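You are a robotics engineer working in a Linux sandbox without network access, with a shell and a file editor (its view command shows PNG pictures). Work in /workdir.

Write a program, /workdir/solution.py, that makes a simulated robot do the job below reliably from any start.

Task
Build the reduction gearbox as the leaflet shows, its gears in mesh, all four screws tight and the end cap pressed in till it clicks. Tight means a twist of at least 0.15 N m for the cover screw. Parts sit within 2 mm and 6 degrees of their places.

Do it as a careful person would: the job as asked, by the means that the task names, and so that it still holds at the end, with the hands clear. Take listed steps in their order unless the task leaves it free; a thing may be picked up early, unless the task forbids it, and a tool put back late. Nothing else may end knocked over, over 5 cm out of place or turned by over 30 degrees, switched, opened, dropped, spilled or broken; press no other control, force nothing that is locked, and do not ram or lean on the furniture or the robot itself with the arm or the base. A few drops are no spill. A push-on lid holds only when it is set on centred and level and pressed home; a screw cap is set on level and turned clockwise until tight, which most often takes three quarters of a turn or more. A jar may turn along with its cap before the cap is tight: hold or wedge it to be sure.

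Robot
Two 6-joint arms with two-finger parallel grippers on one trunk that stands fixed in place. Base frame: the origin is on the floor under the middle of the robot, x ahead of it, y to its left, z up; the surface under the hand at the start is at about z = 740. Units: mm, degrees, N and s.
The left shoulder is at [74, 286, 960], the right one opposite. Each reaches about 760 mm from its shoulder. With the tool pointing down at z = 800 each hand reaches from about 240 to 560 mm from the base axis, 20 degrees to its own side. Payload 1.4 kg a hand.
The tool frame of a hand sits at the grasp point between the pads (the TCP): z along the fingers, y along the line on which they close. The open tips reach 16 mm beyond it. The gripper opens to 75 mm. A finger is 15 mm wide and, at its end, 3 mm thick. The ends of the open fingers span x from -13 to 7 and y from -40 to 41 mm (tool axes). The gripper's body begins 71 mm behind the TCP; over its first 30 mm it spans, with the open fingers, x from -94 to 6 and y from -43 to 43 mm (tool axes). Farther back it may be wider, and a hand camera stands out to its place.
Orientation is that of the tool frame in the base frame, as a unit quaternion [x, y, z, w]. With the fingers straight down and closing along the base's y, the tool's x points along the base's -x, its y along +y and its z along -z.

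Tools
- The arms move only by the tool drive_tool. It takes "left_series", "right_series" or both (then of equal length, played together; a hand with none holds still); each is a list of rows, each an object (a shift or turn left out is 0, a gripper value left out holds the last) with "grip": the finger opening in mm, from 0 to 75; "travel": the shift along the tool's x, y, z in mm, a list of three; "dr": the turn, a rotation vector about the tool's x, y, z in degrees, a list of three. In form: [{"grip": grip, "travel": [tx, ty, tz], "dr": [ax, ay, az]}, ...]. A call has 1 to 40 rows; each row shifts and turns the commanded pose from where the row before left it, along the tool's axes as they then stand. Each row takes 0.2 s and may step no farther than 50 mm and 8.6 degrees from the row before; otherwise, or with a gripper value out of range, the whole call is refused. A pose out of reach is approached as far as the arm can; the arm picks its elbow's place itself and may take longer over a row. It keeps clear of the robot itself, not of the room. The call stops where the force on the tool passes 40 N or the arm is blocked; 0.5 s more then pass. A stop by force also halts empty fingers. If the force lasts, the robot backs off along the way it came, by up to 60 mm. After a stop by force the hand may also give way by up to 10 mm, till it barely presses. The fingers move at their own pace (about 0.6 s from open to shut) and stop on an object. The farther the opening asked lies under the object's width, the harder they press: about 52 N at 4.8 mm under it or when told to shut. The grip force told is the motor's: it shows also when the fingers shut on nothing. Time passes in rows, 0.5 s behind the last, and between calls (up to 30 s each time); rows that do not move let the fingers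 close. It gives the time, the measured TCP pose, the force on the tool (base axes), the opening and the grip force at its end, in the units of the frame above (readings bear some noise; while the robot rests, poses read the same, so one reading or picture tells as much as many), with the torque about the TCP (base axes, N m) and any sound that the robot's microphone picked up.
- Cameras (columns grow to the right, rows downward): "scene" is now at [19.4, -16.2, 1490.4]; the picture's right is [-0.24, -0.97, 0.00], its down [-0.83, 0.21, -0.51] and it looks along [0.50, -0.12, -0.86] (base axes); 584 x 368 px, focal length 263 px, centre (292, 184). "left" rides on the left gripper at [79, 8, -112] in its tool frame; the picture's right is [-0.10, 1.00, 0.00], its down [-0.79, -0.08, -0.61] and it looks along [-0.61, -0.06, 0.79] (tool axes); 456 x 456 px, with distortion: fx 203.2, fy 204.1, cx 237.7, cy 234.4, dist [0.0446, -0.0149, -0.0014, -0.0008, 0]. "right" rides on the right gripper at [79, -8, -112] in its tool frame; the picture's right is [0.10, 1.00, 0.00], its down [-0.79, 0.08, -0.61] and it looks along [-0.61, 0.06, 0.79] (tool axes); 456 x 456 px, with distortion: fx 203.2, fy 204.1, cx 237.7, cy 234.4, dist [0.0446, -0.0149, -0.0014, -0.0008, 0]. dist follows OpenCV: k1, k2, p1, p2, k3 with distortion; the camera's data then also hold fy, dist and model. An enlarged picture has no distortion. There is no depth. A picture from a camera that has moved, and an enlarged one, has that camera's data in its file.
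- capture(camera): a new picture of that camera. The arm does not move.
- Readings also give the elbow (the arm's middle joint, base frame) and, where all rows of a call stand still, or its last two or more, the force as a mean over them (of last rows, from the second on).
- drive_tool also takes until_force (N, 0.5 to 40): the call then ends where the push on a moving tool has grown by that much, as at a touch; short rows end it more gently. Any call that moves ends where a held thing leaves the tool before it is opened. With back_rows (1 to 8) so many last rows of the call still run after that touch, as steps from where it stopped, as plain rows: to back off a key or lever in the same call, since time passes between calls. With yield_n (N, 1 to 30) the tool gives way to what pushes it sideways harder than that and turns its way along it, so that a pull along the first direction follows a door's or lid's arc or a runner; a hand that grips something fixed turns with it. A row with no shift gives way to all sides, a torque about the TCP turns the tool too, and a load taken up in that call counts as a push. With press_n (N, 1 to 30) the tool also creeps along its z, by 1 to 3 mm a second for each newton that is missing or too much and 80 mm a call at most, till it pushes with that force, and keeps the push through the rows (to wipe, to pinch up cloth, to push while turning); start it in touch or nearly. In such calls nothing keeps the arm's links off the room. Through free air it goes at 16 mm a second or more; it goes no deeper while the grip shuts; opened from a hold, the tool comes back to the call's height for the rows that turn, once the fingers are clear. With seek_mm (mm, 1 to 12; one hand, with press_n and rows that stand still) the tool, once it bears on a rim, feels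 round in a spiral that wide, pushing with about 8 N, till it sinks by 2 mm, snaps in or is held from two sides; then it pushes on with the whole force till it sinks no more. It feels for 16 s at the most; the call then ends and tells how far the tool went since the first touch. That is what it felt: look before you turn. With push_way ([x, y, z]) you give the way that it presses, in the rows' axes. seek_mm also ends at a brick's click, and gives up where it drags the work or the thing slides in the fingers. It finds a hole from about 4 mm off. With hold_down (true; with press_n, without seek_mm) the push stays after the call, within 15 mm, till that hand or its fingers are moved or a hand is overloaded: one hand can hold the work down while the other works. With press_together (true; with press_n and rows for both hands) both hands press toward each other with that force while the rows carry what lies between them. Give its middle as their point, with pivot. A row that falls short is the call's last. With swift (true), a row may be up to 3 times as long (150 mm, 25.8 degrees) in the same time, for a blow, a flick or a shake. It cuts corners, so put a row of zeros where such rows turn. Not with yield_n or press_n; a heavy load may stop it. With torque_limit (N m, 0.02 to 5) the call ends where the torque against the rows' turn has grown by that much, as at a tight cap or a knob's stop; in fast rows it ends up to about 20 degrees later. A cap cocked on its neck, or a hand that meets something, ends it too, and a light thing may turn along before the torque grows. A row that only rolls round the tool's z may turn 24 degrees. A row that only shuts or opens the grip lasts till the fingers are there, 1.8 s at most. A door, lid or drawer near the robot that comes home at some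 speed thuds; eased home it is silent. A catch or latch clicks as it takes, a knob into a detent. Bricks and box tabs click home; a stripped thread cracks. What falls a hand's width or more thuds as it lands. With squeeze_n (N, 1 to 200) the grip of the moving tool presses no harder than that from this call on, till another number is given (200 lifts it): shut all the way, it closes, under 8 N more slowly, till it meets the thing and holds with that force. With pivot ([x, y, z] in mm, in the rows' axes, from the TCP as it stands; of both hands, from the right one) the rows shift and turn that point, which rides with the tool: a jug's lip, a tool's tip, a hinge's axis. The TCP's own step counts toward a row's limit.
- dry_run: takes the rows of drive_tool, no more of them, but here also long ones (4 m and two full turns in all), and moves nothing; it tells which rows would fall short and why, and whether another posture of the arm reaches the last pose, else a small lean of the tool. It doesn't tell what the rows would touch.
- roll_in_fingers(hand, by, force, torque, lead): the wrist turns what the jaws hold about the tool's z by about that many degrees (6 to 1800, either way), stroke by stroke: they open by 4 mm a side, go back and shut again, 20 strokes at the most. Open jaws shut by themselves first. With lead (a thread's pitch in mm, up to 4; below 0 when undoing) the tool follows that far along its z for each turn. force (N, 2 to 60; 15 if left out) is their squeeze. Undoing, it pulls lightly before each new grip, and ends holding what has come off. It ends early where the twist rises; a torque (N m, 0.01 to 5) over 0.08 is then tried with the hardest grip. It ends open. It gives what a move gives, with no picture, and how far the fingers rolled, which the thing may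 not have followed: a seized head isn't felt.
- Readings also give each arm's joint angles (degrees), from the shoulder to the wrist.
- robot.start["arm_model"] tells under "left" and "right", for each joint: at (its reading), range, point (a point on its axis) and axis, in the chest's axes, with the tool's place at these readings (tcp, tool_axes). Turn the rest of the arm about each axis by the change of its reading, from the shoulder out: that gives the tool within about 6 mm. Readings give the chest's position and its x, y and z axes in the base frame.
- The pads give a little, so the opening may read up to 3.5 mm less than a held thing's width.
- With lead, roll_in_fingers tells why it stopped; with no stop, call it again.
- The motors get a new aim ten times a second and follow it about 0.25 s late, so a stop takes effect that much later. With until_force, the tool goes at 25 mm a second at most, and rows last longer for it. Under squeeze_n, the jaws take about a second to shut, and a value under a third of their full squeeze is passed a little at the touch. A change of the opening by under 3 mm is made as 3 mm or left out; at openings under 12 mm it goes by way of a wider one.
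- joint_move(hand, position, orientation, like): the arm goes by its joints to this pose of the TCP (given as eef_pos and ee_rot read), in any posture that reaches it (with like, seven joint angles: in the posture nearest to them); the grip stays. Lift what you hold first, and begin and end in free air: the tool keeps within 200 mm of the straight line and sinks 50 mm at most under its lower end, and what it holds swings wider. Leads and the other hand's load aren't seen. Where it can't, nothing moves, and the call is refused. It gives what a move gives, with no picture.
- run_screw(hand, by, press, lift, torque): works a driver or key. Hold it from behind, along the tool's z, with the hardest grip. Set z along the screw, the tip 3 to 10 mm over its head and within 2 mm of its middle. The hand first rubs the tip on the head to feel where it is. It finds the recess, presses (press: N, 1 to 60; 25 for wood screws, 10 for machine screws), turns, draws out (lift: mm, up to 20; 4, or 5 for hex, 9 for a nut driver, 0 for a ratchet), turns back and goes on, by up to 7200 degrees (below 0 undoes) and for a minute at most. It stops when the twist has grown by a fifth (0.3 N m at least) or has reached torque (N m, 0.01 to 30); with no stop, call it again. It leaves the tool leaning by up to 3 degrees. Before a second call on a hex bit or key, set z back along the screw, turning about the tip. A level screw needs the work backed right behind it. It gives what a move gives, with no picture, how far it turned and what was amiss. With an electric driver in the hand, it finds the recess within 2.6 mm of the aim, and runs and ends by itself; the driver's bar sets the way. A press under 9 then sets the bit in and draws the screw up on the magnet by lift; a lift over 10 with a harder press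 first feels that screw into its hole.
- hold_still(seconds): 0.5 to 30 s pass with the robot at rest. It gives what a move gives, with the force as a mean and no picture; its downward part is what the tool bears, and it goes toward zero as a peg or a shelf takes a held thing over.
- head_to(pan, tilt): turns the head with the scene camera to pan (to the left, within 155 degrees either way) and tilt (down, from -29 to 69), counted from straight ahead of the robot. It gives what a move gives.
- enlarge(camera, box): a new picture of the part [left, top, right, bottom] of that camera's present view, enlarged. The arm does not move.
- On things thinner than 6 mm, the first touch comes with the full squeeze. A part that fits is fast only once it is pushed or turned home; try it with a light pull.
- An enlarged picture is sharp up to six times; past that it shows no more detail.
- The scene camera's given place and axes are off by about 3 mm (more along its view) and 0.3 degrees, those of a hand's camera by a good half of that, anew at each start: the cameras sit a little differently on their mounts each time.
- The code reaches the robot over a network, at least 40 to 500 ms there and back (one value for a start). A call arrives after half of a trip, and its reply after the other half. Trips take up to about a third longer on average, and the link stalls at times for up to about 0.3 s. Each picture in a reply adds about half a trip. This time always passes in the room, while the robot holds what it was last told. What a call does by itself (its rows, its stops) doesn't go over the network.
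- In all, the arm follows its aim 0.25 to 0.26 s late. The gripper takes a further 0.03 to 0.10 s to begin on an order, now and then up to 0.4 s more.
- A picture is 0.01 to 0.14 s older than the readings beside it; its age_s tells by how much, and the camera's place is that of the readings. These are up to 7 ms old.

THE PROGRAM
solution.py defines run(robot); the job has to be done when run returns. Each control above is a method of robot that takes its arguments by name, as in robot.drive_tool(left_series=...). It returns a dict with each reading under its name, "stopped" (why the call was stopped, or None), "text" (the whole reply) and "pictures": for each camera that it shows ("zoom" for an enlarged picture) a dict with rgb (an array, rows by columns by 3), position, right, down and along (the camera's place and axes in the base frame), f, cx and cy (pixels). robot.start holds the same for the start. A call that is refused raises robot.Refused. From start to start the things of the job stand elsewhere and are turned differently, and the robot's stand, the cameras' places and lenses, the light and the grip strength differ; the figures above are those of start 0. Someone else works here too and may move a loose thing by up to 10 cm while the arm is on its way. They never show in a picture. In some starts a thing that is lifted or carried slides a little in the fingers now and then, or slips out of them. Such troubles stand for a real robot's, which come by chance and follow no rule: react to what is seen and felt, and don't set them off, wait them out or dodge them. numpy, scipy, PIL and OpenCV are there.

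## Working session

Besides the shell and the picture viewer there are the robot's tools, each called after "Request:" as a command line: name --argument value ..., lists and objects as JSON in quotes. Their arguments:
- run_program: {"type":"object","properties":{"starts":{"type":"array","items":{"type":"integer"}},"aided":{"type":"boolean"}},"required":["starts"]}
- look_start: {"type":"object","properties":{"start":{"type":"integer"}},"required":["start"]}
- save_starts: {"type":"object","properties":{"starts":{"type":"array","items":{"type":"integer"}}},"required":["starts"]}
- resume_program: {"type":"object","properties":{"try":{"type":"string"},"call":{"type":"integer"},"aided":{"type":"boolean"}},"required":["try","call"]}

Start 0 reads:
clock: 0.0
left_eef_pos: [267.5, 54.5, 971.0]
left_ee_rot: [0.002, 1.0, -0.002, -0.001]
left_contact_force: [-0.7, -0.1, 0.0]
left_wrist_torque: [-0.03, 0.0, 0.0]
left_opening: 74.9
left_grip_force: 0.0
left_joint angles: [44.2, 17.4, 0.0, 86.5, 76.0, 89.8, 44.1]
left_elbow: [131.0, 230.9, 1212.1]
right_eef_pos: [327.3, -219.9, 970.8]
right_ee_rot: [-0.002, 1.0, 0.002, -0.001]
right_contact_force: [-0.6, 0.1, 0.0]
right_wrist_torque: [-0.02, 0.02, -0.03]
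right_opening: 74.9
right_grip_force: 0.1
right_joint angles: [14.4, 10.9, 0.0, 94.7, 74.5, 89.8, 14.2]
right_elbow: [127.0, -282.8, 1219.0]
chest position: [0.0, -0.0, 960.0]
chest axes: [[1.0, -0.0002, 0.0], [0.0002, 1.0, 0.0], [0.0, 0.0, 1.0]]
head pan, tilt: [-13.9, 59.3]
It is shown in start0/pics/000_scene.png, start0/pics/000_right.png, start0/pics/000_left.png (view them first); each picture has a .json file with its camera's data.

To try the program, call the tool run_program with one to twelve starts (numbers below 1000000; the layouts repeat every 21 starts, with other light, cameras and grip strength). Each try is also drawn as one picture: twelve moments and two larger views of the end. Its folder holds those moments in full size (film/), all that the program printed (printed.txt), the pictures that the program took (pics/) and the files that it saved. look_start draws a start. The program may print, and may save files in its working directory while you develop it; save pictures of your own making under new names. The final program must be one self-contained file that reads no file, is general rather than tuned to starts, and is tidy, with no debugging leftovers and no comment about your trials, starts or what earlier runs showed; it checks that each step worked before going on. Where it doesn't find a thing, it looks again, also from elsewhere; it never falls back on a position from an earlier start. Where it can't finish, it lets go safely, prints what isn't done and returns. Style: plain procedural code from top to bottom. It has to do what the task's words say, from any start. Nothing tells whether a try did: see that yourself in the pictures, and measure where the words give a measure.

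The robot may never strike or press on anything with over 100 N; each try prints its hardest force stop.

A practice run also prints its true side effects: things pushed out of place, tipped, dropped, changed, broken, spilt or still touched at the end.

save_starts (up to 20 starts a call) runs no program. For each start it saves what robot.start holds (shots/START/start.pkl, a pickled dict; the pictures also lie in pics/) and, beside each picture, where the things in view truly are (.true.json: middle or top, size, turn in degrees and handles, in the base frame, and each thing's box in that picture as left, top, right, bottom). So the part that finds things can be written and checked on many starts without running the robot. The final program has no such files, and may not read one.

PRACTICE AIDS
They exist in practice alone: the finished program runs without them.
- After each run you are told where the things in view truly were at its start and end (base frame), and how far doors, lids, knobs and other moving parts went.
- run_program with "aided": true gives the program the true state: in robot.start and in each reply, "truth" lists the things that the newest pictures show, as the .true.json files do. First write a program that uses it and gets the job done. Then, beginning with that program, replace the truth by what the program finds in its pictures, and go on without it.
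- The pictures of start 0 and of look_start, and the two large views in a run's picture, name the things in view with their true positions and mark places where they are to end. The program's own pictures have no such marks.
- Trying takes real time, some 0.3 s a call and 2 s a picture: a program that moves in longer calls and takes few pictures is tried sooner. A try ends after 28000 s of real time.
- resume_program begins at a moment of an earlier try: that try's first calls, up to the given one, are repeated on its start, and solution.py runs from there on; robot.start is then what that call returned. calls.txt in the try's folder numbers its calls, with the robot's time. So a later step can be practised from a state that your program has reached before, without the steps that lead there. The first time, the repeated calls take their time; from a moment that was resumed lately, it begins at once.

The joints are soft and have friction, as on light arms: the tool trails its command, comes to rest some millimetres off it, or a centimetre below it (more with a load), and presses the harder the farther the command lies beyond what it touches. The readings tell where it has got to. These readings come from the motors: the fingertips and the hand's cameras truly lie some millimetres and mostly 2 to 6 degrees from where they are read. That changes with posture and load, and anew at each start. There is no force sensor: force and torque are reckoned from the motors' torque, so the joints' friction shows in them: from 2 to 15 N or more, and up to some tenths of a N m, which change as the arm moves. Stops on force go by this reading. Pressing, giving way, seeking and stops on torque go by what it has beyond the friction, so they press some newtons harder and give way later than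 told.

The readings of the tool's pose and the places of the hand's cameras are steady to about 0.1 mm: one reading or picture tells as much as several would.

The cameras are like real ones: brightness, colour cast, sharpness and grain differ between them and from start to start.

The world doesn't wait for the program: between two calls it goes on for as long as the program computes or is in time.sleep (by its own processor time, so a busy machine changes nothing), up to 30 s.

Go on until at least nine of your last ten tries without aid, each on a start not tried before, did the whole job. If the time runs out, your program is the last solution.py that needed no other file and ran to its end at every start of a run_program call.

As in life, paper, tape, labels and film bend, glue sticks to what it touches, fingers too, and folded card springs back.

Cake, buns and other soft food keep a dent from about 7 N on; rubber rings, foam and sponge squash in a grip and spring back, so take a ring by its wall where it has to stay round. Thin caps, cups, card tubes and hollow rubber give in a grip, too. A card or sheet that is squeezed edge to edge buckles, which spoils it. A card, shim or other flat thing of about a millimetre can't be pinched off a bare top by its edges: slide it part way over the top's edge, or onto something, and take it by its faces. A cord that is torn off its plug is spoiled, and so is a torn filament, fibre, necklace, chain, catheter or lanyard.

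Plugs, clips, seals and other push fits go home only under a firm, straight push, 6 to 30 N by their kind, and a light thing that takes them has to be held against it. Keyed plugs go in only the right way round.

```bash
cd /workdir; ls -laR . | head -50; cat start0/pics/*.json; nproc; free -g; python3 -V; pip list 2>/dev/null
```

```text
.:
total 16
drwxr-xr-x  4 agent agent 4096 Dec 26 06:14 .
drwxr-xr-x 22 root  root  4096 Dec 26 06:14 ..
drwxr-xr-x  2 agent agent 4096 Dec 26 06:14 pics
drwxr-xr-x  3 agent agent 4096 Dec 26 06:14 start0

./pics:
total 8
drwxr-xr-x 2 agent agent 4096 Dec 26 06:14 .
drwxr-xr-x 4 agent agent 4096 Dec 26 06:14 ..

./start0:
total 12
drwxr-xr-x 3 agent agent 4096 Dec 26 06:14 .
drwxr-xr-x 4 agent agent 4096 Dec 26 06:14 ..
drwxr-xr-x 2 agent agent 4096 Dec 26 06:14 pics

./start0/pics:
total 948
drwxr-xr-x 2 agent agent   4096 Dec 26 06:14 .
drwxr-xr-x 3 agent agent   4096 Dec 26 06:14 ..
-rw-r--r-- 1 agent agent    277 Jan  1  1970 000_left.json
-rw-r--r-- 1 agent agent 282244 Jan  1  1970 000_left.png
-rw-r--r-- 1 agent agent    275 Jan  1  1970 000_right.json
-rw-r--r-- 1 agent agent 340166 Jan  1  1970 000_right.png
-rw-r--r-- 1 agent agent    194 Jan  1  1970 000_scene.json
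-rw-r--r-- 1 agent agent 321487 Jan  1  1970 000_scene.png
{"position": [188.6, 62.7, 1082.5], "right": [0.1007, 0.9949, -0.0041], "down": [0.7867, -0.0771, 0.6126], "along": [0.6091, -0.0649, -0.7904], "f": 203.2, "cx": 237.7, "cy": 234.4, "fy": 204.1, "dist": [0.0446, -0.0149, -0.0014, -0.0008, 0], "model": "radial", "age_s": 0.034}{"position": [248.9, -228.5, 1083.9], "right": [-0.1008, 0.9949, 0.0022], "down": [0.787, 0.0784, 0.6119], "along": [0.6086, 0.0634, -0.791], "f": 203.2, "cx": 237.7, "cy": 234.4, "fy": 204.1, "dist": [0.0446, -0.0149, -0.0014, -0.0008, 0], "model": "radial", "age_s": 0.018}{"position": [19.4, -16.2, 1490.4], "right": [-0.24, -0.9708, 0.0], "down": [-0.8348, 0.2064, -0.5104], "along": [0.4955, -0.1225, -0.8599], "f": 263.4, "cx": 292.0, "cy": 184.0, "age_s": 0.021}2
               total        used        free      shared  buff/cache   available
Mem:               3           0           3           0           0           3
Swap:              0           0           0
Python 3.13.15
```

View /workdir/start0/pics/000_scene.png

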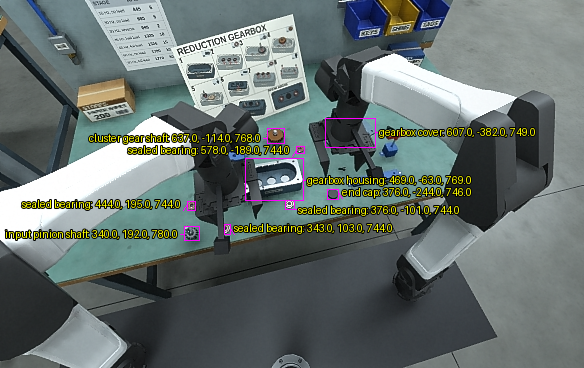

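View /workdir/start0/pics/000_right.png

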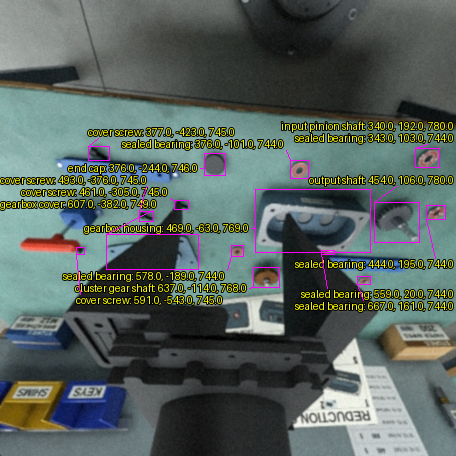

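View /workdir/start0/pics/000_left.png

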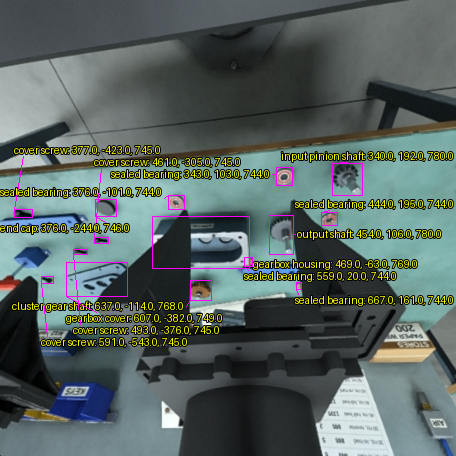

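Request:
save_starts --starts '[0,1,2,3,4,5,6,7,8,9,10,11,12,13,14,15,16,17,18,19]'

```text
shots/0: start.pkl, pics/000_scene.true.json, pics/000_right.true.json, pics/000_left.true.json
shots/1: start.pkl, pics/000_scene.true.json, pics/000_right.true.json, pics/000_left.true.json
shots/2: start.pkl, pics/000_scene.true.json, pics/000_right.true.json, pics/000_left.true.json
shots/3: start.pkl, pics/000_scene.true.json, pics/000_right.true.json, pics/000_left.true.json
shots/4: start.pkl, pics/000_scene.true.json, pics/000_right.true.json, pics/000_left.true.json
shots/5: start.pkl, pics/000_scene.true.json, pics/000_right.true.json, pics/000_left.true.json
shots/6: start.pkl, pics/000_scene.true.json, pics/000_right.true.json, pics/000_left.true.json
shots/7: start.pkl, pics/000_scene.true.json, pics/000_right.true.json, pics/000_left.true.json
shots/8: start.pkl, pics/000_scene.true.json, pics/000_right.true.json, pics/000_left.true.json
shots/9: start.pkl, pics/000_scene.true.json, pics/000_right.true.json, pics/000_left.true.json
shots/10: start.pkl, pics/000_scene.true.json, pics/000_right.true.json, pics/000_left.true.json
shots/11: start.pkl, pics/000_scene.true.json, pics/000_right.true.json, pics/000_left.true.json
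shots/12: start.pkl, pics/000_scene.true.json, pics/000_right.true.json, pics/000_left.true.json
shots/13: start.pkl, pics/000_scene.true.json, pics/000_right.true.json, pics/000_left.true.json
shots/14: start.pkl, pics/000_scene.true.json, pics/000_right.true.json, pics/000_left.true.json
shots/15: start.pkl, pics/000_scene.true.json, pics/000_right.true.json, pics/000_left.true.json
shots/16: start.pkl, pics/000_scene.true.json, pics/000_right.true.json, pics/000_left.true.json
shots/17: start.pkl, pics/000_scene.true.json, pics/000_right.true.json, pics/000_left.true.json
shots/18: start.pkl, pics/000_scene.true.json, pics/000_right.true.json, pics/000_left.true.json
shots/19: start.pkl, pics/000_scene.true.json, pics/000_right.true.json, pics/000_left.true.json
```

Request:
look_start --start 1

```text
clock: 0.0
left_eef_pos: [300.7, 256.4, 995.8]
left_ee_rot: [0.001, 1.0, 0.0, 0.0]
left_contact_force: [-0.5, 0.4, 0.0]
left_wrist_torque: [0.01, -0.01, -0.01]
left_opening: 74.9
left_grip_force: 0.1
left_joint angles: [8.7, 3.4, 0.0, 97.5, 79.1, 90.0, 8.6]
left_elbow: [95.1, 295.0, 1224.1]
right_eef_pos: [271.1, -31.8, 971.0]
right_ee_rot: [-0.001, 1.0, 0.003, 0.0]
right_contact_force: [0.1, 0.4, -0.6]
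right_wrist_torque: [-0.02, -0.04, -0.02]
right_opening: 74.9
right_grip_force: 0.0
right_joint angles: [46.3, 21.6, 0.0, 80.8, 77.4, 89.8, 46.2]
right_elbow: [141.0, -215.1, 1204.9]
chest position: [0.1, 0.0, 959.9]
chest axes: [[1.0, -0.0002, 0.0], [0.0002, 1.0, 0.0], [0.0, 0.0, 1.0]]
head pan, tilt: [11.3, 58.2]
pictures: runs/002_start1/pics/000_scene.png, runs/002_start1/pics/000_right.png, runs/002_start1/pics/000_left.png
```

```bash
cd /workdir; ls -R runs shots/0; python3 -c "
import json,pickle
for c in ['scene','left','right']:
    print(c); 
    d=json.load(open('shots/0/pics/000_%s.true.json'%c))
    for e in (d if isinstance(d,list) else [d]): print(json.dumps(e))
s=pickle.load(open('shots/0/start.pkl','rb'))
for k,v in s.items():
    if k!='pictures': print(k,v)
print({k:(type(v),getattr(v,'shape',v)) for k,v in s['pictures']['left'].items()})
"; python3 -c "
import numpy,scipy,cv2,PIL;print(numpy.__version__,scipy.__version__,cv2.__version__,PIL.__version__)"; python3 -c "import torch"; python3 -c "import matplotlib"; python3 -c "import sklearn"; which gcc g++ cc
```

```text
runs:
002_start1

runs/002_start1:
pics

runs/002_start1/pics:
000_left.json
000_left.png
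000_right.json
000_right.png
000_scene.json
000_scene.png

shots/0:
pics
start.pkl

shots/0/pics:
000_left.json
000_left.png
000_left.true.json
000_right.json
000_right.png
000_right.true.json
000_scene.json
000_scene.png
000_scene.true.json
scene
{"time_s": 0.0, "things": [{"name": "gearbox housing", "centre": [469.0, -63.0, 769.0], "size": [188.0, 96.0, 57.0], "yaw": 88.0, "tilt": 0, "foot_top_z": [740.0, 797.0], "box": [245, 158, 303, 200]}, {"name": "sealed bearing", "centre": [578.0, -189.0, 744.0], "size": [28.0, 28.0, 8.0], "yaw": 119.0, "tilt": 0, "foot_top_z": [740.0, 748.0], "box": [296, 146, 304, 153]}, {"name": "sealed bearing", "centre": [444.0, 195.0, 744.0], "size": [28.0, 28.0, 8.0], "yaw": 5.0, "tilt": 0, "foot_top_z": [740.0, 748.0], "box": [187, 201, 195, 210]}, {"name": "sealed bearing", "centre": [559.0, 20.0, 744.0], "size": [28.0, 28.0, 8.0], "yaw": 156.0, "tilt": 0, "foot_top_z": [740.0, 748.0]}, {"name": "sealed bearing", "centre": [667.0, 161.0, 744.0], "size": [28.0, 28.0, 8.0], "yaw": 147.0, "tilt": 0, "foot_top_z": [740.0, 748.0]}, {"name": "sealed bearing", "centre": [376.0, -101.0, 744.0], "size": [28.0, 28.0, 8.0], "yaw": -180.0, "tilt": 0, "foot_top_z": [740.0, 748.0], "box": [285, 200, 294, 209]}, {"name": "sealed bearing", "centre": [343.0, 103.0, 744.0], "size": [28.0, 28.0, 8.0], "yaw": -141.0, "tilt": 0, "foot_top_z": [740.0, 748.0], "box": [224, 224, 230, 234]}, {"name": "output shaft", "centre": [454.0, 106.0, 780.0], "size": [62.0, 62.0, 80.0], "yaw": 137.0, "tilt": 0, "foot_top_z": [740.0, 820.0]}, {"name": "cluster gear shaft", "centre": [637.0, -114.0, 768.0], "size": [62.0, 62.0, 56.0], "yaw": 160.0, "tilt": 0, "foot_top_z": [740.0, 795.0], "box": [267, 128, 284, 143]}, {"name": "input pinion shaft", "centre": [340.0, 192.0, 780.0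], "size": [35.0, 35.0, 80.0], "yaw": -163.0, "tilt": 0, "foot_top_z": [740.0, 820.0], "box": [184, 226, 199, 240]}, {"name": "gearbox cover", "centre": [607.0, -382.0, 749.0], "size": [188.0, 96.0, 18.0], "yaw": 105.0, "tilt": 0, "foot_top_z": [740.0, 758.0], "box": [325, 118, 375, 147]}, {"name": "end cap", "centre": [376.0, -244.0, 746.0], "size": [34.0, 34.0, 12.0], "yaw": -134.0, "tilt": 0, "foot_top_z": [740.0, 752.0], "box": [327, 189, 338, 199]}, {"name": "cover screw", "centre": [461.0, -305.0, 745.0], "size": [13.0, 13.0, 24.0], "yaw": 116.0, "tilt": 78, "foot_top_z": [735.0, 756.0]}, {"name": "cover screw", "centre": [493.0, -376.0, 745.0], "size": [13.0, 13.0, 24.0], "yaw": 0.0, "tilt": 78, "foot_top_z": [735.0, 756.0]}, {"name": "cover screw", "centre": [377.0, -423.0, 745.0], "size": [13.0, 13.0, 24.0], "yaw": 1.0, "tilt": 78, "foot_top_z": [735.0, 756.0]}, {"name": "cover screw", "centre": [591.0, -543.0, 745.0], "size": [13.0, 13.0, 24.0], "yaw": -170.0, "tilt": 78, "foot_top_z": [735.0, 756.0]}]}
left
{"time_s": 0.0, "things": [{"name": "gearbox housing", "centre": [469.0, -63.0, 769.0], "size": [188.0, 96.0, 57.0], "yaw": 88.0, "tilt": 0, "foot_top_z": [740.0, 797.0], "box": [152, 216, 249, 268]}, {"name": "sealed bearing", "centre": [578.0, -189.0, 744.0], "size": [28.0, 28.0, 8.0], "yaw": 119.0, "tilt": 0, "foot_top_z": [740.0, 748.0]}, {"name": "sealed bearing", "centre": [444.0, 195.0, 744.0], "size": [28.0, 28.0, 8.0], "yaw": 5.0, "tilt": 0, "foot_top_z": [740.0, 748.0], "box": [321, 212, 337, 225]}, {"name": "sealed bearing", "centre": [559.0, 20.0, 744.0], "size": [28.0, 28.0, 8.0], "yaw": 156.0, "tilt": 0, "foot_top_z": [740.0, 748.0], "box": [244, 257, 252, 266]}, {"name": "sealed bearing", "centre": [667.0, 161.0, 744.0], "size": [28.0, 28.0,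 8.0], "yaw": 147.0, "tilt": 0, "foot_top_z": [740.0, 748.0], "box": [296, 282, 301, 289]}, {"name": "sealed bearing", "centre": [376.0, -101.0, 744.0], "size": [28.0, 28.0, 8.0], "yaw": -180.0, "tilt": 0, "foot_top_z": [740.0, 748.0], "box": [168, 195, 184, 209]}, {"name": "sealed bearing", "centre": [343.0, 103.0, 744.0], "size": [28.0, 28.0, 8.0], "yaw": -141.0, "tilt": 0, "foot_top_z": [740.0, 748.0], "box": [276, 167, 292, 185]}, {"name": "output shaft", "centre": [454.0, 106.0, 780.0], "size": [62.0, 62.0, 80.0], "yaw": 137.0, "tilt": 0, "foot_top_z": [740.0, 820.0], "box": [269, 215, 293, 254]}, {"name": "cluster gear shaft", "centre": [637.0, -114.0, 768.0], "size": [62.0, 62.0, 56.0], "yaw": 160.0, "tilt": 0, "foot_top_z": [740.0, 795.0], "box": [190, 280, 211, 300]}, {"name": "input pinion shaft", "centre": [340.0, 192.0, 780.0], "size": [35.0, 35.0, 80.0], "yaw": -163.0, "tilt": 0, "foot_top_z": [740.0, 820.0], "box": [332, 163, 362, 195]}, {"name": "gearbox cover", "centre": [607.0, -382.0, 749.0], "size": [188.0, 96.0, 18.0], "yaw": 105.0, "tilt": 0, "foot_top_z": [740.0, 758.0], "box": [66, 262, 127, 296]}, {"name": "end cap", "centre": [376.0, -244.0, 746.0], "size": [34.0, 34.0, 12.0], "yaw": -134.0, "tilt": 0, "foot_top_z": [740.0, 752.0], "box": [95, 199, 116, 216]}, {"name": "cover screw", "centre": [461.0, -305.0, 745.0], "size": [13.0, 13.0, 24.0], "yaw": 116.0, "tilt": 78, "foot_top_z": [735.0, 756.0], "box": [94, 237, 108, 243]}, {"name": "cover screw", "centre": [493.0, -376.0, 745.0], "size": [13.0, 13.0, 24.0], "yaw": 0.0, "tilt": 78, "foot_top_z": [735.0, 756.0], "box": [73, 249, 87, 254]}, {"name": "cover screw", "centre": [377.0, -423.0, 745.0], "size": [13.0, 13.0, 24.0], "yaw": 1.0, "tilt": 78, "foot_top_z": [735.0, 756.0], "box": [14, 209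, 32, 217]}, {"name": "cover screw", "centre": [591.0, -543.0, 745.0], "size": [13.0, 13.0, 24.0], "yaw": -170.0, "tilt": 78, "foot_top_z": [735.0, 756.0], "box": [41, 276, 53, 283]}]}
right
{"time_s": 0.0, "things": [{"name": "gearbox housing", "centre": [469.0, -63.0, 769.0], "size": [188.0, 96.0, 57.0], "yaw": 88.0, "tilt": 0, "foot_top_z": [740.0, 797.0], "box": [255, 189, 370, 252]}, {"name": "sealed bearing", "centre": [578.0, -189.0, 744.0], "size": [28.0, 28.0, 8.0], "yaw": 119.0, "tilt": 0, "foot_top_z": [740.0, 748.0], "box": [231, 245, 243, 256]}, {"name": "sealed bearing", "centre": [444.0, 195.0, 744.0], "size": [28.0, 28.0, 8.0], "yaw": 5.0, "tilt": 0, "foot_top_z": [740.0, 748.0], "box": [426, 205, 445, 219]}, {"name": "sealed bearing", "centre": [559.0, 20.0, 744.0], "size": [28.0, 28.0, 8.0], "yaw": 156.0, "tilt": 0, "foot_top_z": [740.0, 748.0], "box": [321, 250, 334, 254]}, {"name": "sealed bearing", "centre": [667.0, 161.0, 744.0], "size": [28.0, 28.0, 8.0], "yaw": 147.0, "tilt": 0, "foot_top_z": [740.0, 748.0], "box": [357, 276, 370, 284]}, {"name": "sealed bearing", "centre": [376.0, -101.0, 744.0], "size": [28.0, 28.0, 8.0], "yaw": -180.0, "tilt": 0, "foot_top_z": [740.0, 748.0], "box": [290, 160, 308, 178]}, {"name": "sealed bearing", "centre": [343.0, 103.0, 744.0], "size": [28.0, 28.0, 8.0], "yaw": -141.0, "tilt": 0, "foot_top_z": [740.0, 748.0], "box": [415, 148, 439, 167]}, {"name": "output shaft", "centre": [454.0, 106.0, 780.0], "size": [62.0, 62.0, 80.0], "yaw": 137.0, "tilt": 0, "foot_top_z": [740.0, 820.0], "box": [374, 202, 419, 242]}, {"name": "cluster gear shaft", "centre": [637.0, -114.0, 768.0], "size": [62.0, 62.0, 56.0], "yaw": 160.0, "tilt": 0, "foot_top_z": [740.0, 795.0], "box": [253, 267, 279, 287]}, {"name": "input pinion shaft",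 "centre": [340.0, 192.0, 780.0], "size": [35.0, 35.0, 80.0], "yaw": -163.0, "tilt": 0, "foot_top_z": [740.0, 820.0], "box": [474, 157, 478, 166]}, {"name": "gearbox cover", "centre": [607.0, -382.0, 749.0], "size": [188.0, 96.0, 18.0], "yaw": 105.0, "tilt": 0, "foot_top_z": [740.0, 758.0], "box": [106, 234, 198, 269]}, {"name": "end cap", "centre": [376.0, -244.0, 746.0], "size": [34.0, 34.0, 12.0], "yaw": -134.0, "tilt": 0, "foot_top_z": [740.0, 752.0], "box": [204, 153, 225, 175]}, {"name": "cover screw", "centre": [461.0, -305.0, 745.0], "size": [13.0, 13.0, 24.0], "yaw": 116.0, "tilt": 78, "foot_top_z": [735.0, 756.0], "box": [174, 200, 188, 209]}, {"name": "cover screw", "centre": [493.0, -376.0, 745.0], "size": [13.0, 13.0, 24.0], "yaw": 0.0, "tilt": 78, "foot_top_z": [735.0, 756.0], "box": [139, 211, 153, 221]}, {"name": "cover screw", "centre": [377.0, -423.0, 745.0], "size": [13.0, 13.0, 24.0], "yaw": 1.0, "tilt": 78, "foot_top_z": [735.0, 756.0], "box": [88, 146, 109, 160]}, {"name": "cover screw", "centre": [591.0, -543.0, 745.0], "size": [13.0, 13.0, 24.0], "yaw": -170.0, "tilt": 78, "foot_top_z": [735.0, 756.0], "box": [76, 247, 84, 254]}]}
stopped None
text clock: 0.0
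left_eef_pos: [267.5, 54.5, 971.0]
left_ee_rot: [0.002, 1.0, -0.002, -0.001]
left_contact_force: [-0.7, -0.1, 0.0]
left_wrist_torque: [-0.03, 0.0, 0.0]
left_opening: 74.9
left_grip_force: 0.0
left_joint angles: [44.2, 17.4, 0.0, 86.5, 76.0, 89.8, 44.1]
left_elbow: [131.0, 230.9, 1212.1]
right_eef_pos: [327.3, -219.9, 970.8]
right_ee_rot: [-0.002, 1.0, 0.002, -0.001]
right_contact_force: [-0.6, 0.1, 0.0]
right_wrist_torque: [-0.02, 0.02, -0.03]
right_opening: 74.9
right_grip_force: 0.1
right_joint angles: [14.4, 10.9, 0.0, 94.7, 74.5, 89.8, 14.2]
right_elbow: [127.0, -282.8, 1219.0]
chest position: [0.0, -0.0, 960.0]
chest axes: [[1.0, -0.0002, 0.0], [0.0002, 1.0, 0.0], [0.0, 0.0, 1.0]]
head pan, tilt: [-13.9, 59.3]
clock 0.0
left_eef_pos [267.5, 54.5, 971.0]
left_ee_rot [0.002, 1.0, -0.002, -0.001]
left_contact_force [-0.7, -0.1, 0.0]
left_wrist_torque [-0.03, 0.0, 0.0]
left_opening 74.9
left_grip_force 0.0
left_joint angles [44.2, 17.4, 0.0, 86.5, 76.0, 89.8, 44.1]
left_elbow [131.0, 230.9, 1212.1]
right_eef_pos [327.3, -219.9, 970.8]
right_ee_rot [-0.002, 1.0, 0.002, -0.001]
right_contact_force [-0.6, 0.1, 0.0]
right_wrist_torque [-0.02, 0.02, -0.03]
right_opening 74.9
right_grip_force 0.1
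right_joint angles [14.4, 10.9, 0.0, 94.7, 74.5, 89.8, 14.2]
right_elbow [127.0, -282.8, 1219.0]
chest position [0.0, -0.0, 960.0]
chest axes [[1.0, -0.0002, 0.0], [0.0002, 1.0, 0.0], [0.0, 0.0, 1.0]]
head pan, tilt [-13.9, 59.3]
arm_model {'left': {'at': [44.25, 17.43, 0.0, 86.51, 76.0, 89.82, 44.06], 'range': [[-148.0, 173.0], [-88.0, 118.0], [0.0, 0.0], [2.0, 175.0], [-88.0, 88.0], [2.0, 178.0], [-118.0, 118.0]], 'point': [[60.0, 300.0, -40.9], [74.3, 286.0, 0.0], [74.3, 286.0, 0.0], [130.9, 230.9, 251.9], [311.6, 54.9, 251.1], [340.0, 27.3, 177.2], [311.7, 54.7, 141.8]], 'axis': [[0.0, 0.0, -1.0], [0.6977, 0.7164, 0.0], [0.0, 0.0, 0.0], [0.6977, 0.7164, 0.0], [0.6977, 0.7164, 0.0], [0.7164, -0.6977, 0.0011], [0.0014, 0.003, 1.0]], 'slides': [False, False, False, False, False, False, False], 'tcp': [267.5, 54.5, 10.9], 'tool_axes': [[-1.0, 0.0033, 0.0013], [0.0032, 1.0, -0.003], [-0.0014, -0.003, -1.0]]}, 'right': {'at': [14.38, 10.86, 0.0, 94.74, 74.48, 89.79, 14.2], 'range': [[-148.0, 173.0], [-88.0, 118.0], [0.0, 0.0], [2.0, 175.0], [-88.0, 88.0], [2.0, 178.0], [-118.0, 118.0]], 'point': [[60.0, -300.0, -40.9], [79.4, -295.0, 0.0], [79.4, -295.0, 0.0], [127.5, -282.7, 259.3], [371.7, -220.0, 251.2], [409.9, -210.3, 177.1], [371.6, -220.0, 141.9]], 'axis': [[0.0, 0.0, 1.0], [-0.2484, 0.9687, 0.0], [0.0, 0.0, 0.0], [-0.2484, 0.9687, 0.0], [-0.2484, 0.9687, 0.0], [-0.9687, -0.2484, 0.0013], [-0.0022, 0.0032, -1.0]], 'slides': [False, False, False, False, False, False, False], 'tcp': [327.3, -219.7, 11.0], 'tool_axes': [[-1.0, -0.0032, 0.0022], [-0.0032, 1.0, 0.0032], [-0.0022, 0.0032, -1.0]]}}
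{'position': (<class 'numpy.ndarray'>, (3,)), 'right': (<class 'numpy.ndarray'>, (3,)), 'down': (<class 'numpy.ndarray'>, (3,)), 'along': (<class 'numpy.ndarray'>, (3,)), 'f': (<class 'float'>, 203.2), 'cx': (<class 'float'>, 237.7), 'cy': (<class 'float'>, 234.4), 'fy': (<class 'float'>, 204.1), 'dist': (<class 'numpy.ndarray'>, (5,)), 'model': (<class 'str'>, 'radial'), 'age_s': (<class 'float'>, 0.034), 'rgb': (<class 'numpy.ndarray'>, (456, 456, 3))}
2.3.5 1.16.1 4.12.0 12.3.0Traceback (most recent call last):
  File "<string>", line 1, in <module>
    import torch
ModuleNotFoundError: No module named 'torch'
Traceback (most recent call last):
  File "<string>", line 1, in <module>
    import matplotlib
ModuleNotFoundError: No module named 'matplotlib'
Traceback (most recent call last):
  File "<string>", line 1, in <module>
    import sklearn
ModuleNotFoundError: No module named 'sklearn'
which: no gcc in (/usr/local/sbin:/usr/local/bin:/usr/sbin:/usr/bin:/sbin:/bin)
which: no g++ in (/usr/local/sbin:/usr/local/bin:/usr/sbin:/usr/bin:/sbin:/bin)
which: no cc in (/usr/local/sbin:/usr/local/bin:/usr/sbin:/usr/bin:/sbin:/bin)
```

View /workdir/runs/002_start1/pics/000_scene.png

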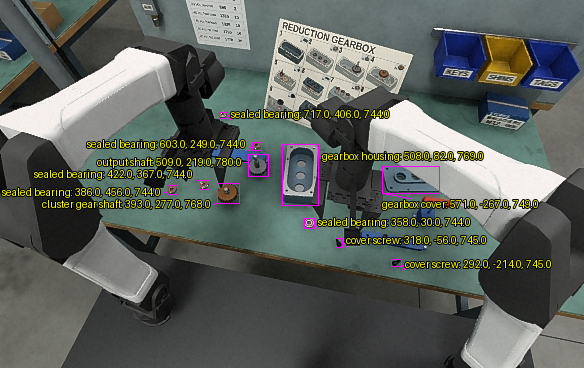

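```bash
cd /workdir; python3 -c "
import json,pickle
for s in range(20):
    d=json.load(open('shots/%d/pics/000_scene.true.json'%s))
    st=pickle.load(open('shots/%d/start.pkl'%s,'rb'))
    print('---',s, st['left_eef_pos'],st['right_eef_pos'],st['head pan, tilt'],st['chest position'])
    out={}
    for t in d['things']:
        out.setdefault(t['name'],[]).append('(%d,%d,%d|%d)'%(t['centre'][0],t['centre'][1],t['foot_top_z'][0],t['yaw'])+('' if t['tilt'] in(0,78) else ' tilt%d'%t['tilt']))
    print('; '.join(k+' '+' '.join(v) for k,v in out.items()))
"
cat > solution.py <<'E'
import numpy as np
def run(robot):
    print(robot.start['text'])
    r=robot.joint_move(hand='left',position=[200,450,1000],orientation=[0,1,0,0])
    print(r['text'])
    r=robot.joint_move(hand='right',position=[200,-450,1000],orientation=[0,1,0,0])
    r=robot.head_to(pan=0,tilt=50)
    print(r['text'], r['pictures'].keys())
    r=robot.capture(camera='scene')
    print(r['text'])
    for b in ([200,20,300,120],[280,20,380,120],[200,90,300,190],[280,90,380,190],[190,20,400,190]):
        r=robot.enlarge(camera='scene',box=b)
        p=r['pictures']['zoom']; print({k:(v if k!='rgb' else v.shape) for k,v in p.items()})
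    print(r['text'])
E
```

```text
--- 0 [267.5, 54.5, 971.0] [327.3, -219.9, 970.8] [-13.9, 59.3] [0.0, -0.0, 960.0]
gearbox housing (469,-63,740|88); sealed bearing (578,-189,740|119) (444,195,740|5) (559,20,740|156) (667,161,740|147) (376,-101,740|-180) (343,103,740|-141); output shaft (454,106,740|137); cluster gear shaft (637,-114,740|160); input pinion shaft (340,192,740|-163); gearbox cover (607,-382,740|105); end cap (376,-244,740|-134); cover screw (461,-305,735|116) (493,-376,735|0) (377,-423,735|1) (591,-543,735|-170)
--- 1 [300.7, 256.4, 995.8] [271.1, -31.8, 971.0] [11.3, 58.2] [0.1, 0.0, 959.9]
gearbox housing (508,82,740|-174); sealed bearing (603,249,740|80) (422,367,740|-84) (516,473,740|164) (386,456,740|-108) (358,30,740|119) (717,406,740|84); output shaft (509,219,737|-52) tilt5; cluster gear shaft (393,277,740|-42); input pinion shaft (545,445,743|-141); gearbox cover (571,-267,740|102); end cap (539,-51,740|22); cover screw (318,-56,735|84) (350,-178,744|-90) (350,-222,744|-90) (292,-214,735|-104)
--- 2 [308.5, 131.1, 994.4] [291.2, -163.3, 1005.8] [-0.9, 57.2] [0.1, -0.0, 960.2]
gearbox housing (499,4,740|-90); sealed bearing (356,-37,740|-177) (471,348,740|59) (603,122,740|-168) (413,320,740|167) (456,142,740|-127) (388,78,740|67); output shaft (394,400,740|21); cluster gear shaft (612,-16,740|-22); input pinion shaft (427,246,740|84); gearbox cover (719,-311,740|-176); end cap (470,-126,740|-100); cover screw (556,-136,735|-12) (400,-228,744|-90) (400,-272,744|-90) (330,-384,735|-168)
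--- 3 [310.0, 126.0, 969.9] [332.6, -212.1, 969.9] [-5.6, 59.1] [0.1, 0.1, 959.7]
gearbox housing (465,-74,740|-94); sealed bearing (370,-38,740|-49) (420,315,740|73) (645,58,740|-135) (623,133,740|-173) (601,-25,740|70) (423,124,740|-90); output shaft (334,142,740|-138); cluster gear shaft (457,236,740|45); input pinion shaft (365,312,740|8); gearbox cover (580,-307,740|110); end cap (339,-229,740|-67); cover screw (361,-111,735|-76) (304,-156,735|133) (467,-344,735|-147) (382,-514,735|-2)
--- 4 [288.1, 419.7, 969.8] [292.1, -161.6, 1015.1] [-3.8, 61.2] [0.1, -0.0, 960.0]
gearbox housing (503,-191,740|61); sealed bearing (422,-50,740|-154) (445,302,740|-17) (477,-2,740|-77) (284,-109,740|106) (363,-17,740|-48) (287,157,740|0); output shaft (504,208,737|140) tilt4; cluster gear shaft (381,205,740|63); input pinion shaft (400,124,740|121); gearbox cover (571,-392,740|-3); end cap (539,-1,740|-127); cover screw (387,-106,735|0) (347,-187,735|73) (323,-379,735|-79) (444,-380,735|-71)
--- 5 [259.1, 466.7, 969.8] [308.1, -130.6, 971.3] [-9.4, 61.2] [0.1, -0.0, 959.9]
gearbox housing (682,-65,740|-43); sealed bearing (499,51,740|-63) (412,68,740|170) (563,217,740|-121) (619,341,740|72) (783,262,740|-81) (445,220,740|-6); output shaft (763,90,740|96); cluster gear shaft (517,75,740|-122); input pinion shaft (508,284,740|-166); gearbox cover (688,-358,740|-80); end cap (532,-14,740|-160); cover screw (550,-165,735|-17) (473,-315,737|44) (474,-365,735|-112); red hex key (590,-390,746|-90)
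--- 6 [278.9, 432.7, 996.4] [344.1, -194.3, 971.1] [-12.0, 53.8] [0.0, -0.0, 959.9]
gearbox housing (528,-198,740|24); sealed bearing (508,418,740|-126) (614,7,740|-153) (413,193,740|17) (383,-41,740|47) (454,247,740|-177) (325,-46,740|-71); output shaft (359,302,740|89); cluster gear shaft (530,14,740|47); input pinion shaft (350,138,740|48); gearbox cover (605,-433,740|-59); end cap (340,-130,740|3); cover screw (404,29,735|129) (350,-278,744|-90) (350,-322,744|-90) (410,-307,735|-41)
--- 7 [317.8, 103.8, 970.0] [320.8, -229.7, 969.8] [-6.9, 61.3] [-0.0, -0.2, 960.1]
gearbox housing (486,-152,740|-103); sealed bearing (370,-7,740|-110) (502,108,740|61) (312,62,740|-163) (332,-83,740|28) (312,237,740|97) (452,269,740|116); output shaft (405,86,740|-178); cluster gear shaft (352,-96,740|-64); input pinion shaft (584,204,740|-177); gearbox cover (554,-372,740|102); end cap (654,-175,740|133); cover screw (443,-300,735|-74) (427,-343,735|79) (460,-419,735|-43); red hex key (440,-490,746|-90)
--- 8 [243.7, 478.7, 997.7] [318.8, -100.2, 971.0] [2.8, 57.4] [-0.0, -0.0, 960.1]
gearbox housing (443,28,740|-39); sealed bearing (538,268,740|107) (609,38,740|50) (445,190,740|0) (497,220,740|102) (394,218,740|-80) (664,408,740|107); output shaft (452,312,740|-165); cluster gear shaft (703,283,740|-173); input pinion shaft (502,197,734|-90) tilt90; gearbox cover (578,-262,740|95); end cap (524,-121,740|67); cover screw (451,-111,735|-30) (400,-228,744|-90) (333,-273,735|138) (501,-408,735|115)
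--- 9 [315.4, 108.8, 971.0] [338.8, -202.3, 971.2] [1.0, 59.7] [0.1, 0.0, 960.0]
gearbox housing (545,-88,740|89); sealed bearing (382,-73,740|122) (642,-282,740|-124) (528,218,740|93) (442,181,740|-95) (641,328,740|106) (494,75,740|-123); output shaft (387,248,740|136); cluster gear shaft (666,-93,740|-178); input pinion shaft (432,18,740|-31); gearbox cover (663,-434,740|-122); end cap (368,-154,740|103); cover screw (457,-49,735|-147) (459,-173,735|-120) (496,-273,735|-73) (504,-317,735|120)
--- 10 [297.6, 151.3, 999.4] [322.8, -88.4, 970.7] [3.9, 55.8] [-0.1, -0.2, 960.2]
gearbox housing (493,-13,740|-40); sealed bearing (512,472,740|97) (348,51,740|-25) (367,326,740|83) (475,182,740|-70) (477,124,740|76) (354,392,740|162); output shaft (485,277,740|8); cluster gear shaft (375,191,740|-155); input pinion shaft (716,322,740|-148); gearbox cover (601,-273,740|-84); end cap (640,22,740|-164); cover screw (635,-145,735|-67) (400,-228,744|-90) (446,-285,735|168) (436,-390,735|164)
--- 11 [272.5, 32.1, 970.6] [301.5, -254.2, 1019.8] [-16.9, 61.5] [0.1, 0.1, 960.0]
gearbox housing (475,-192,740|89); sealed bearing (296,-232,740|137) (611,-115,740|-21) (316,114,740|126) (346,-220,740|-175) (625,-55,740|-90) (386,-19,740|56); output shaft (503,28,726|114) tilt21; cluster gear shaft (356,-101,740|36); input pinion shaft (518,234,740|88); gearbox cover (571,-444,740|79); end cap (582,-279,740|-119); cover screw (612,-173,735|111) (350,-378,744|-90) (379,-277,735|75) (291,-408,735|169)
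--- 12 [315.4, 112.0, 970.7] [285.3, -174.0, 996.3] [1.2, 59.7] [0.0, 0.0, 960.0]
gearbox housing (431,-288,740|92); sealed bearing (295,75,740|3) (477,-82,740|-89) (469,309,740|139) (460,54,740|113) (622,177,740|92) (664,37,740|-161); output shaft (381,14,740|-4); cluster gear shaft (595,-94,740|-93); input pinion shaft (373,328,740|2); gearbox cover (593,-308,740|88); end cap (403,-126,740|-156); cover screw (274,1,735|-135) (327,-358,735|131) (371,-419,735|168) (650,-456,735|-7)
--- 13 [250.4, 473.3, 968.9] [318.7, -101.8, 970.1] [1.1, 58.0] [0.0, -0.1, 960.0]
gearbox housing (578,-44,740|-85); sealed bearing (612,121,740|-86) (404,-10,740|-134) (578,222,740|65) (667,24,740|20) (438,105,740|86) (487,232,740|169); output shaft (520,313,740|150); cluster gear shaft (532,130,740|-23); input pinion shaft (572,432,740|57); gearbox cover (643,-308,740|77); end cap (430,-122,740|96); cover screw (374,-285,735|-117) (418,-455,735|66) (405,-365,735|-18); red hex key (540,-390,746|-90)
--- 14 [238.1, 485.7, 969.9] [321.6, -89.2, 971.1] [14.7, 58.4] [-0.1, -0.1, 960.0]
gearbox housing (380,93,740|-89); sealed bearing (548,143,740|-40) (486,18,740|74) (468,260,740|-33) (485,69,740|-77) (384,322,740|75) (604,133,740|98); output shaft (427,492,740|-99); cluster gear shaft (694,418,740|-47); input pinion shaft (655,193,740|80); gearbox cover (655,-59,740|86); end cap (559,-77,740|104); cover screw (480,-106,735|100) (349,-87,735|-67) (330,-142,735|-93); red hex key (490,-290,746|-90)
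--- 15 [321.1, 96.0, 971.0] [241.2, -483.0, 970.7] [-3.4, 54.2] [-0.2, -0.0, 960.2]
gearbox housing (492,-133,740|-141); sealed bearing (543,46,740|93) (412,130,740|179) (526,286,740|8) (700,113,740|107) (597,25,740|-114) (491,45,740|28); output shaft (503,141,740|-34); cluster gear shaft (653,-53,740|167); input pinion shaft (740,232,740|-36); gearbox cover (700,-443,740|-176); end cap (582,-296,740|113); cover screw (450,-328,744|-90) (471,-389,735|-49) (469,-498,735|-176); red hex key (540,-440,746|-90)
--- 16 [308.2, 128.8, 1008.8] [270.3, -449.3, 970.7] [-5.9, 58.3] [0.2, 0.0, 960.1]
gearbox housing (592,43,740|-124); sealed bearing (382,-93,740|38) (499,416,740|91) (412,9,740|-67) (420,323,740|-87) (368,168,740|179) (526,356,740|170); output shaft (654,-144,740|-164); cluster gear shaft (374,94,740|-59); input pinion shaft (510,294,740|118); gearbox cover (729,-290,740|0); end cap (510,-124,740|-86); cover screw (569,-207,735|-17) (461,-208,735|173) (403,-396,735|146); red hex key (490,-340,746|-90)
--- 17 [269.0, 51.1, 969.8] [301.3, -254.8, 969.9] [-6.9, 60.3] [-0.0, 0.0, 959.7]
gearbox housing (524,-184,740|-92); sealed bearing (356,99,740|-62) (420,-117,740|22) (409,26,740|116) (383,159,740|-158) (341,-77,740|-25); output shaft (532,-3,726|68) tilt21; cluster gear shaft (670,-62,740|3); input pinion shaft (426,244,740|-47); gearbox cover (649,-220,740|96); end cap (345,-310,740|-175); cover screw (355,-181,735|-70) (430,-262,735|82) (580,-421,735|170) (375,-550,735|-50); red hex key (490,-490,746|-90)
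--- 18 [347.3, 253.7, 971.4] [272.4, -29.8, 971.2] [15.0, 59.8] [0.3, -0.0, 960.0]
gearbox housing (359,-50,740|128); sealed bearing (465,222,740|-69) (299,315,740|-117) (295,384,740|-148) (378,386,740|60) (384,148,740|145) (642,399,740|16); output shaft (381,244,740|-155); cluster gear shaft (634,268,740|-78); input pinion shaft (445,470,740|155); gearbox cover (611,-375,740|95); end cap (526,-17,740|-105); cover screw (530,-82,735|-116) (471,-219,735|-135) (350,-272,744|-90) (594,-236,735|118)
--- 19 [322.1, 88.5, 971.1] [347.6, -190.4, 970.9] [-2.1, 59.8] [0.1, 0.0, 960.1]
gearbox housing (537,-139,740|94); sealed bearing (473,314,740|-135) (608,17,740|-164) (389,-22,740|-91) (528,198,740|171) (366,164,740|-166) (674,372,740|16); output shaft (736,236,740|82); cluster gear shaft (425,86,740|151); input pinion shaft (409,298,740|29); gearbox cover (635,-365,740|-101); end cap (364,-131,740|46); cover screw (425,-162,735|117) (336,-296,735|164) (464,-318,735|-81) (367,-482,735|-123)
```

Request:
run_program --starts '[1]' --aided true

```text
start 1: the program ran to its end; ended at 8 s after 9 calls; force stops 0; side effects: none; picture: runs/003_start1/film.png
truly, at the start (base frame, mm): gearbox housing middle [508.0, 82.0, 769.0], turned -174.0 degrees; sealed bearing middle [603.0, 249.0, 744.0], turned 80.0 degrees; sealed bearing middle [422.0, 367.0, 744.0], turned -84.0 degrees; sealed bearing middle [516.0, 473.0, 744.0], turned 164.0 degrees; sealed bearing middle [386.0, 456.0, 744.0], turned -108.0 degrees; sealed bearing middle [358.0, 30.0, 744.0], turned 119.0 degrees; sealed bearing middle [717.0, 406.0, 744.0], turned 84.0 degrees; output shaft middle [509.0, 219.0, 780.0], turned -52.0 degrees; cluster gear shaft middle [393.0,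 277.0, 768.0], turned -42.0 degrees; input pinion shaft middle [545.0, 445.0, 783.0], turned -141.0 degrees; gearbox cover middle [571.0, -267.0, 749.0], turned 102.0 degrees; end cap middle [539.0, -51.0, 746.0], turned 22.0 degrees; cover screw middle [318.0, -56.0, 745.0], turned 84.0 degrees; cover screw middle [350.0, -178.0, 756.0], turned -90.0 degrees; cover screw middle [350.0, -222.0, 756.0], turned -90.0 degrees; cover screw middle [292.0, -214.0, 745.0], turned -104.0 degrees
truly, at the end (base frame, mm): gearbox housing middle [508.0, 82.0, 769.0], turned -174.0 degrees; sealed bearing middle [603.0, 249.0, 744.0], turned 80.0 degrees; sealed bearing middle [422.0, 367.0, 744.0], turned -84.0 degrees; sealed bearing middle [516.0, 473.0, 744.0], turned 164.0 degrees; sealed bearing middle [386.0, 456.0, 744.0], turned -108.0 degrees; sealed bearing middle [358.0, 30.0, 744.0], turned 119.0 degrees; sealed bearing middle [717.0, 406.0, 744.0], turned 84.0 degrees; output shaft middle [509.0, 219.0, 780.0], turned -52.0 degrees; cluster gear shaft middle [393.0, 277.0, 768.0], turned -42.0 degrees; input pinion shaft middle [545.0, 445.0, 783.0], turned -141.0 degrees; gearbox cover middle [571.0, -267.0, 749.0], turned 102.0 degrees; end cap middle [539.0, -51.0, 746.0], turned 22.0 degrees; cover screw middle [318.0, -56.0, 745.0], turned 84.0 degrees; cover screw middle [350.0, -178.0, 756.0], turned -90.0 degrees; cover screw middle [350.0, -222.0, 756.0], turned -90.0 degrees; cover screw middle [292.0, -214.0, 745.0], turned -104.0 degrees
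 0.003, 0.0]
right_contact_force: [0.1, 0.0, 0.7]
right_wrist_torque: [0.05, -0.02, 0.02]
right_opening: 74.9
right_grip_force: 0.0
right_joint angles: [46.4, 21.6, 0.0, 80.8, 77.4, 89.8, 46.2]
right_elbow: [141.0, -215.1, 1204.9]
chest position: [0.1, 0.0, 959.9]
chest axes: [[1.0, 0.0001, 0.0], [-0.0001, 1.0, 0.0], [0.0, 0.0, 1.0]]
head pan, tilt: [11.3, 58.2]
clock: 4.9
left_eef_pos: [200.3, 451.1, 999.8]
left_ee_rot: [0.0, 1.0, 0.003, -0.001]
left_contact_force: [0.6, 1.3, 0.3]
left_wrist_torque: [0.0, 0.0, 0.0]
left_opening: 74.9
left_grip_force: 0.1
left_joint angles: [-39.2, -7.3, 0.0, 106.9, 80.3, 90.3, -39.2]
left_elbow: [49.0, 291.0, 1222.1]
right_eef_pos: [200.1, -451.3, 1000.3]
right_ee_rot: [0.001, 1.0, -0.004, -0.001]
right_contact_force: [1.4, -1.3, 0.4]
right_wrist_torque: [-0.06, -0.01, -0.03]
right_opening: 74.9
right_grip_force: 0.1
right_joint angles: [-39.2, -7.4, 0.0, 106.9, 80.3, 90.4, -39.1]
right_elbow: [48.9, -290.9, 1222.1]
chest position: [0.1, 0.0, 959.9]
chest axes: [[1.0, 0.0, 0.0], [0.0, 1.0, 0.0], [0.0, 0.0, 1.0]]
head pan, tilt: [0.1, 49.9] dict_keys([])
taken
{'position': array([3.1000e+01, 1.0000e-01, 1.5022e+03]), 'right': array([ 0.0013, -1.    ,  0.    ]), 'down': array([-0.7654, -0.001 , -0.6436]), 'along': array([ 0.6436,  0.0008, -0.7654]), 'f': 1055.0, 'cx': 446.6, 'cy': 603.5, 'age_s': 0.018, 'rgb': (368, 584, 3)}
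{'position': array([3.1000e+01, 1.0000e-01, 1.5022e+03]), 'right': array([ 0.0013, -1.    ,  0.    ]), 'down': array([-0.7654, -0.001 , -0.6436]), 'along': array([ 0.6436,  0.0008, -0.7654]), 'f': 1055.0, 'cx': 152.2, 'cy': 603.5, 'age_s': 0.023, 'rgb': (368, 584, 3)}
{'position': array([3.1000e+01, 1.0000e-01, 1.5022e+03]), 'right': array([ 0.0013, -1.    ,  0.    ]), 'down': array([-0.7654, -0.001 , -0.6436]), 'along': array([ 0.6436,  0.0008, -0.7654]), 'f': 1055.0, 'cx': 446.6, 'cy': 345.9, 'age_s': 0.041, 'rgb': (368, 584, 3)}
{'position': array([3.1000e+01, 1.0000e-01, 1.5022e+03]), 'right': array([ 0.0013, -1.    ,  0.    ]), 'down': array([-0.7654, -0.001 , -0.6436]), 'along': array([ 0.6436,  0.0008, -0.7654]), 'f': 1055.0, 'cx': 152.2, 'cy': 345.9, 'age_s': 0.046, 'rgb': (368, 584, 3)}
{'position': array([3.1000e+01, 1.0000e-01, 1.5022e+03]), 'right': array([ 0.0013, -1.    ,  0.    ]), 'down': array([-0.7654, -0.001 , -0.6436]), 'along': array([ 0.6436,  0.0008, -0.7654]), 'f': 620.6, 'cx': 285.5, 'cy': 355.0, 'age_s': 0.03, 'rgb': (368, 584, 3)}
2.16 times; it has an f, cx and cy of its own
```

View /workdir/runs/003_start1/film.png

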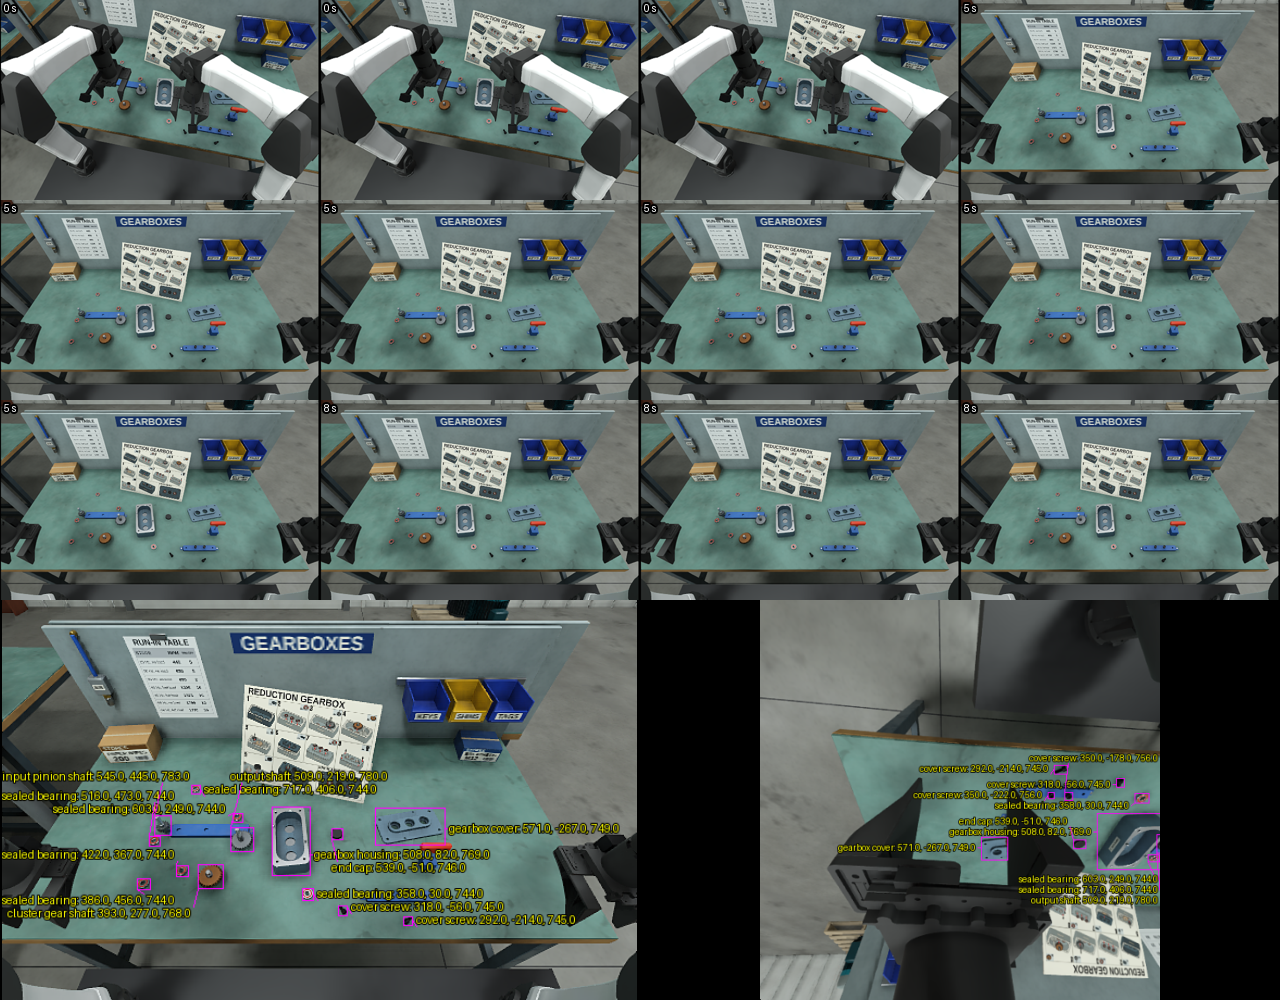

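```bash
cd /workdir; ls -R runs/003_start1; cat runs/003_start1/calls.txt
```

```text
runs/003_start1:
calls.txt
film
film.png
pics
printed.txt
solution.py

runs/003_start1/film:
00_0s.png
01_0s.png
02_0s.png
03_5s.png
04_5s.png
05_5s.png
06_5s.png
07_5s.png
08_5s.png
09_8s.png
10_8s.png
11_8s.png

runs/003_start1/pics:
000_left.json
000_left.png
000_right.json
000_right.png
000_scene.json
000_scene.png
004_scene.json
004_scene.png
005_zoom.json
005_zoom.png
006_zoom.json
006_zoom.png
007_zoom.json
007_zoom.png
008_zoom.json
008_zoom.png
009_zoom.json
009_zoom.png
1 1.4 s joint_move
2 3.4 s joint_move
3 4.9 s head_to
4 5.2 s capture
5 5.6 s enlarge
6 6.1 s enlarge
7 6.5 s enlarge
8 7.0 s enlarge
9 7.5 s enlarge
```

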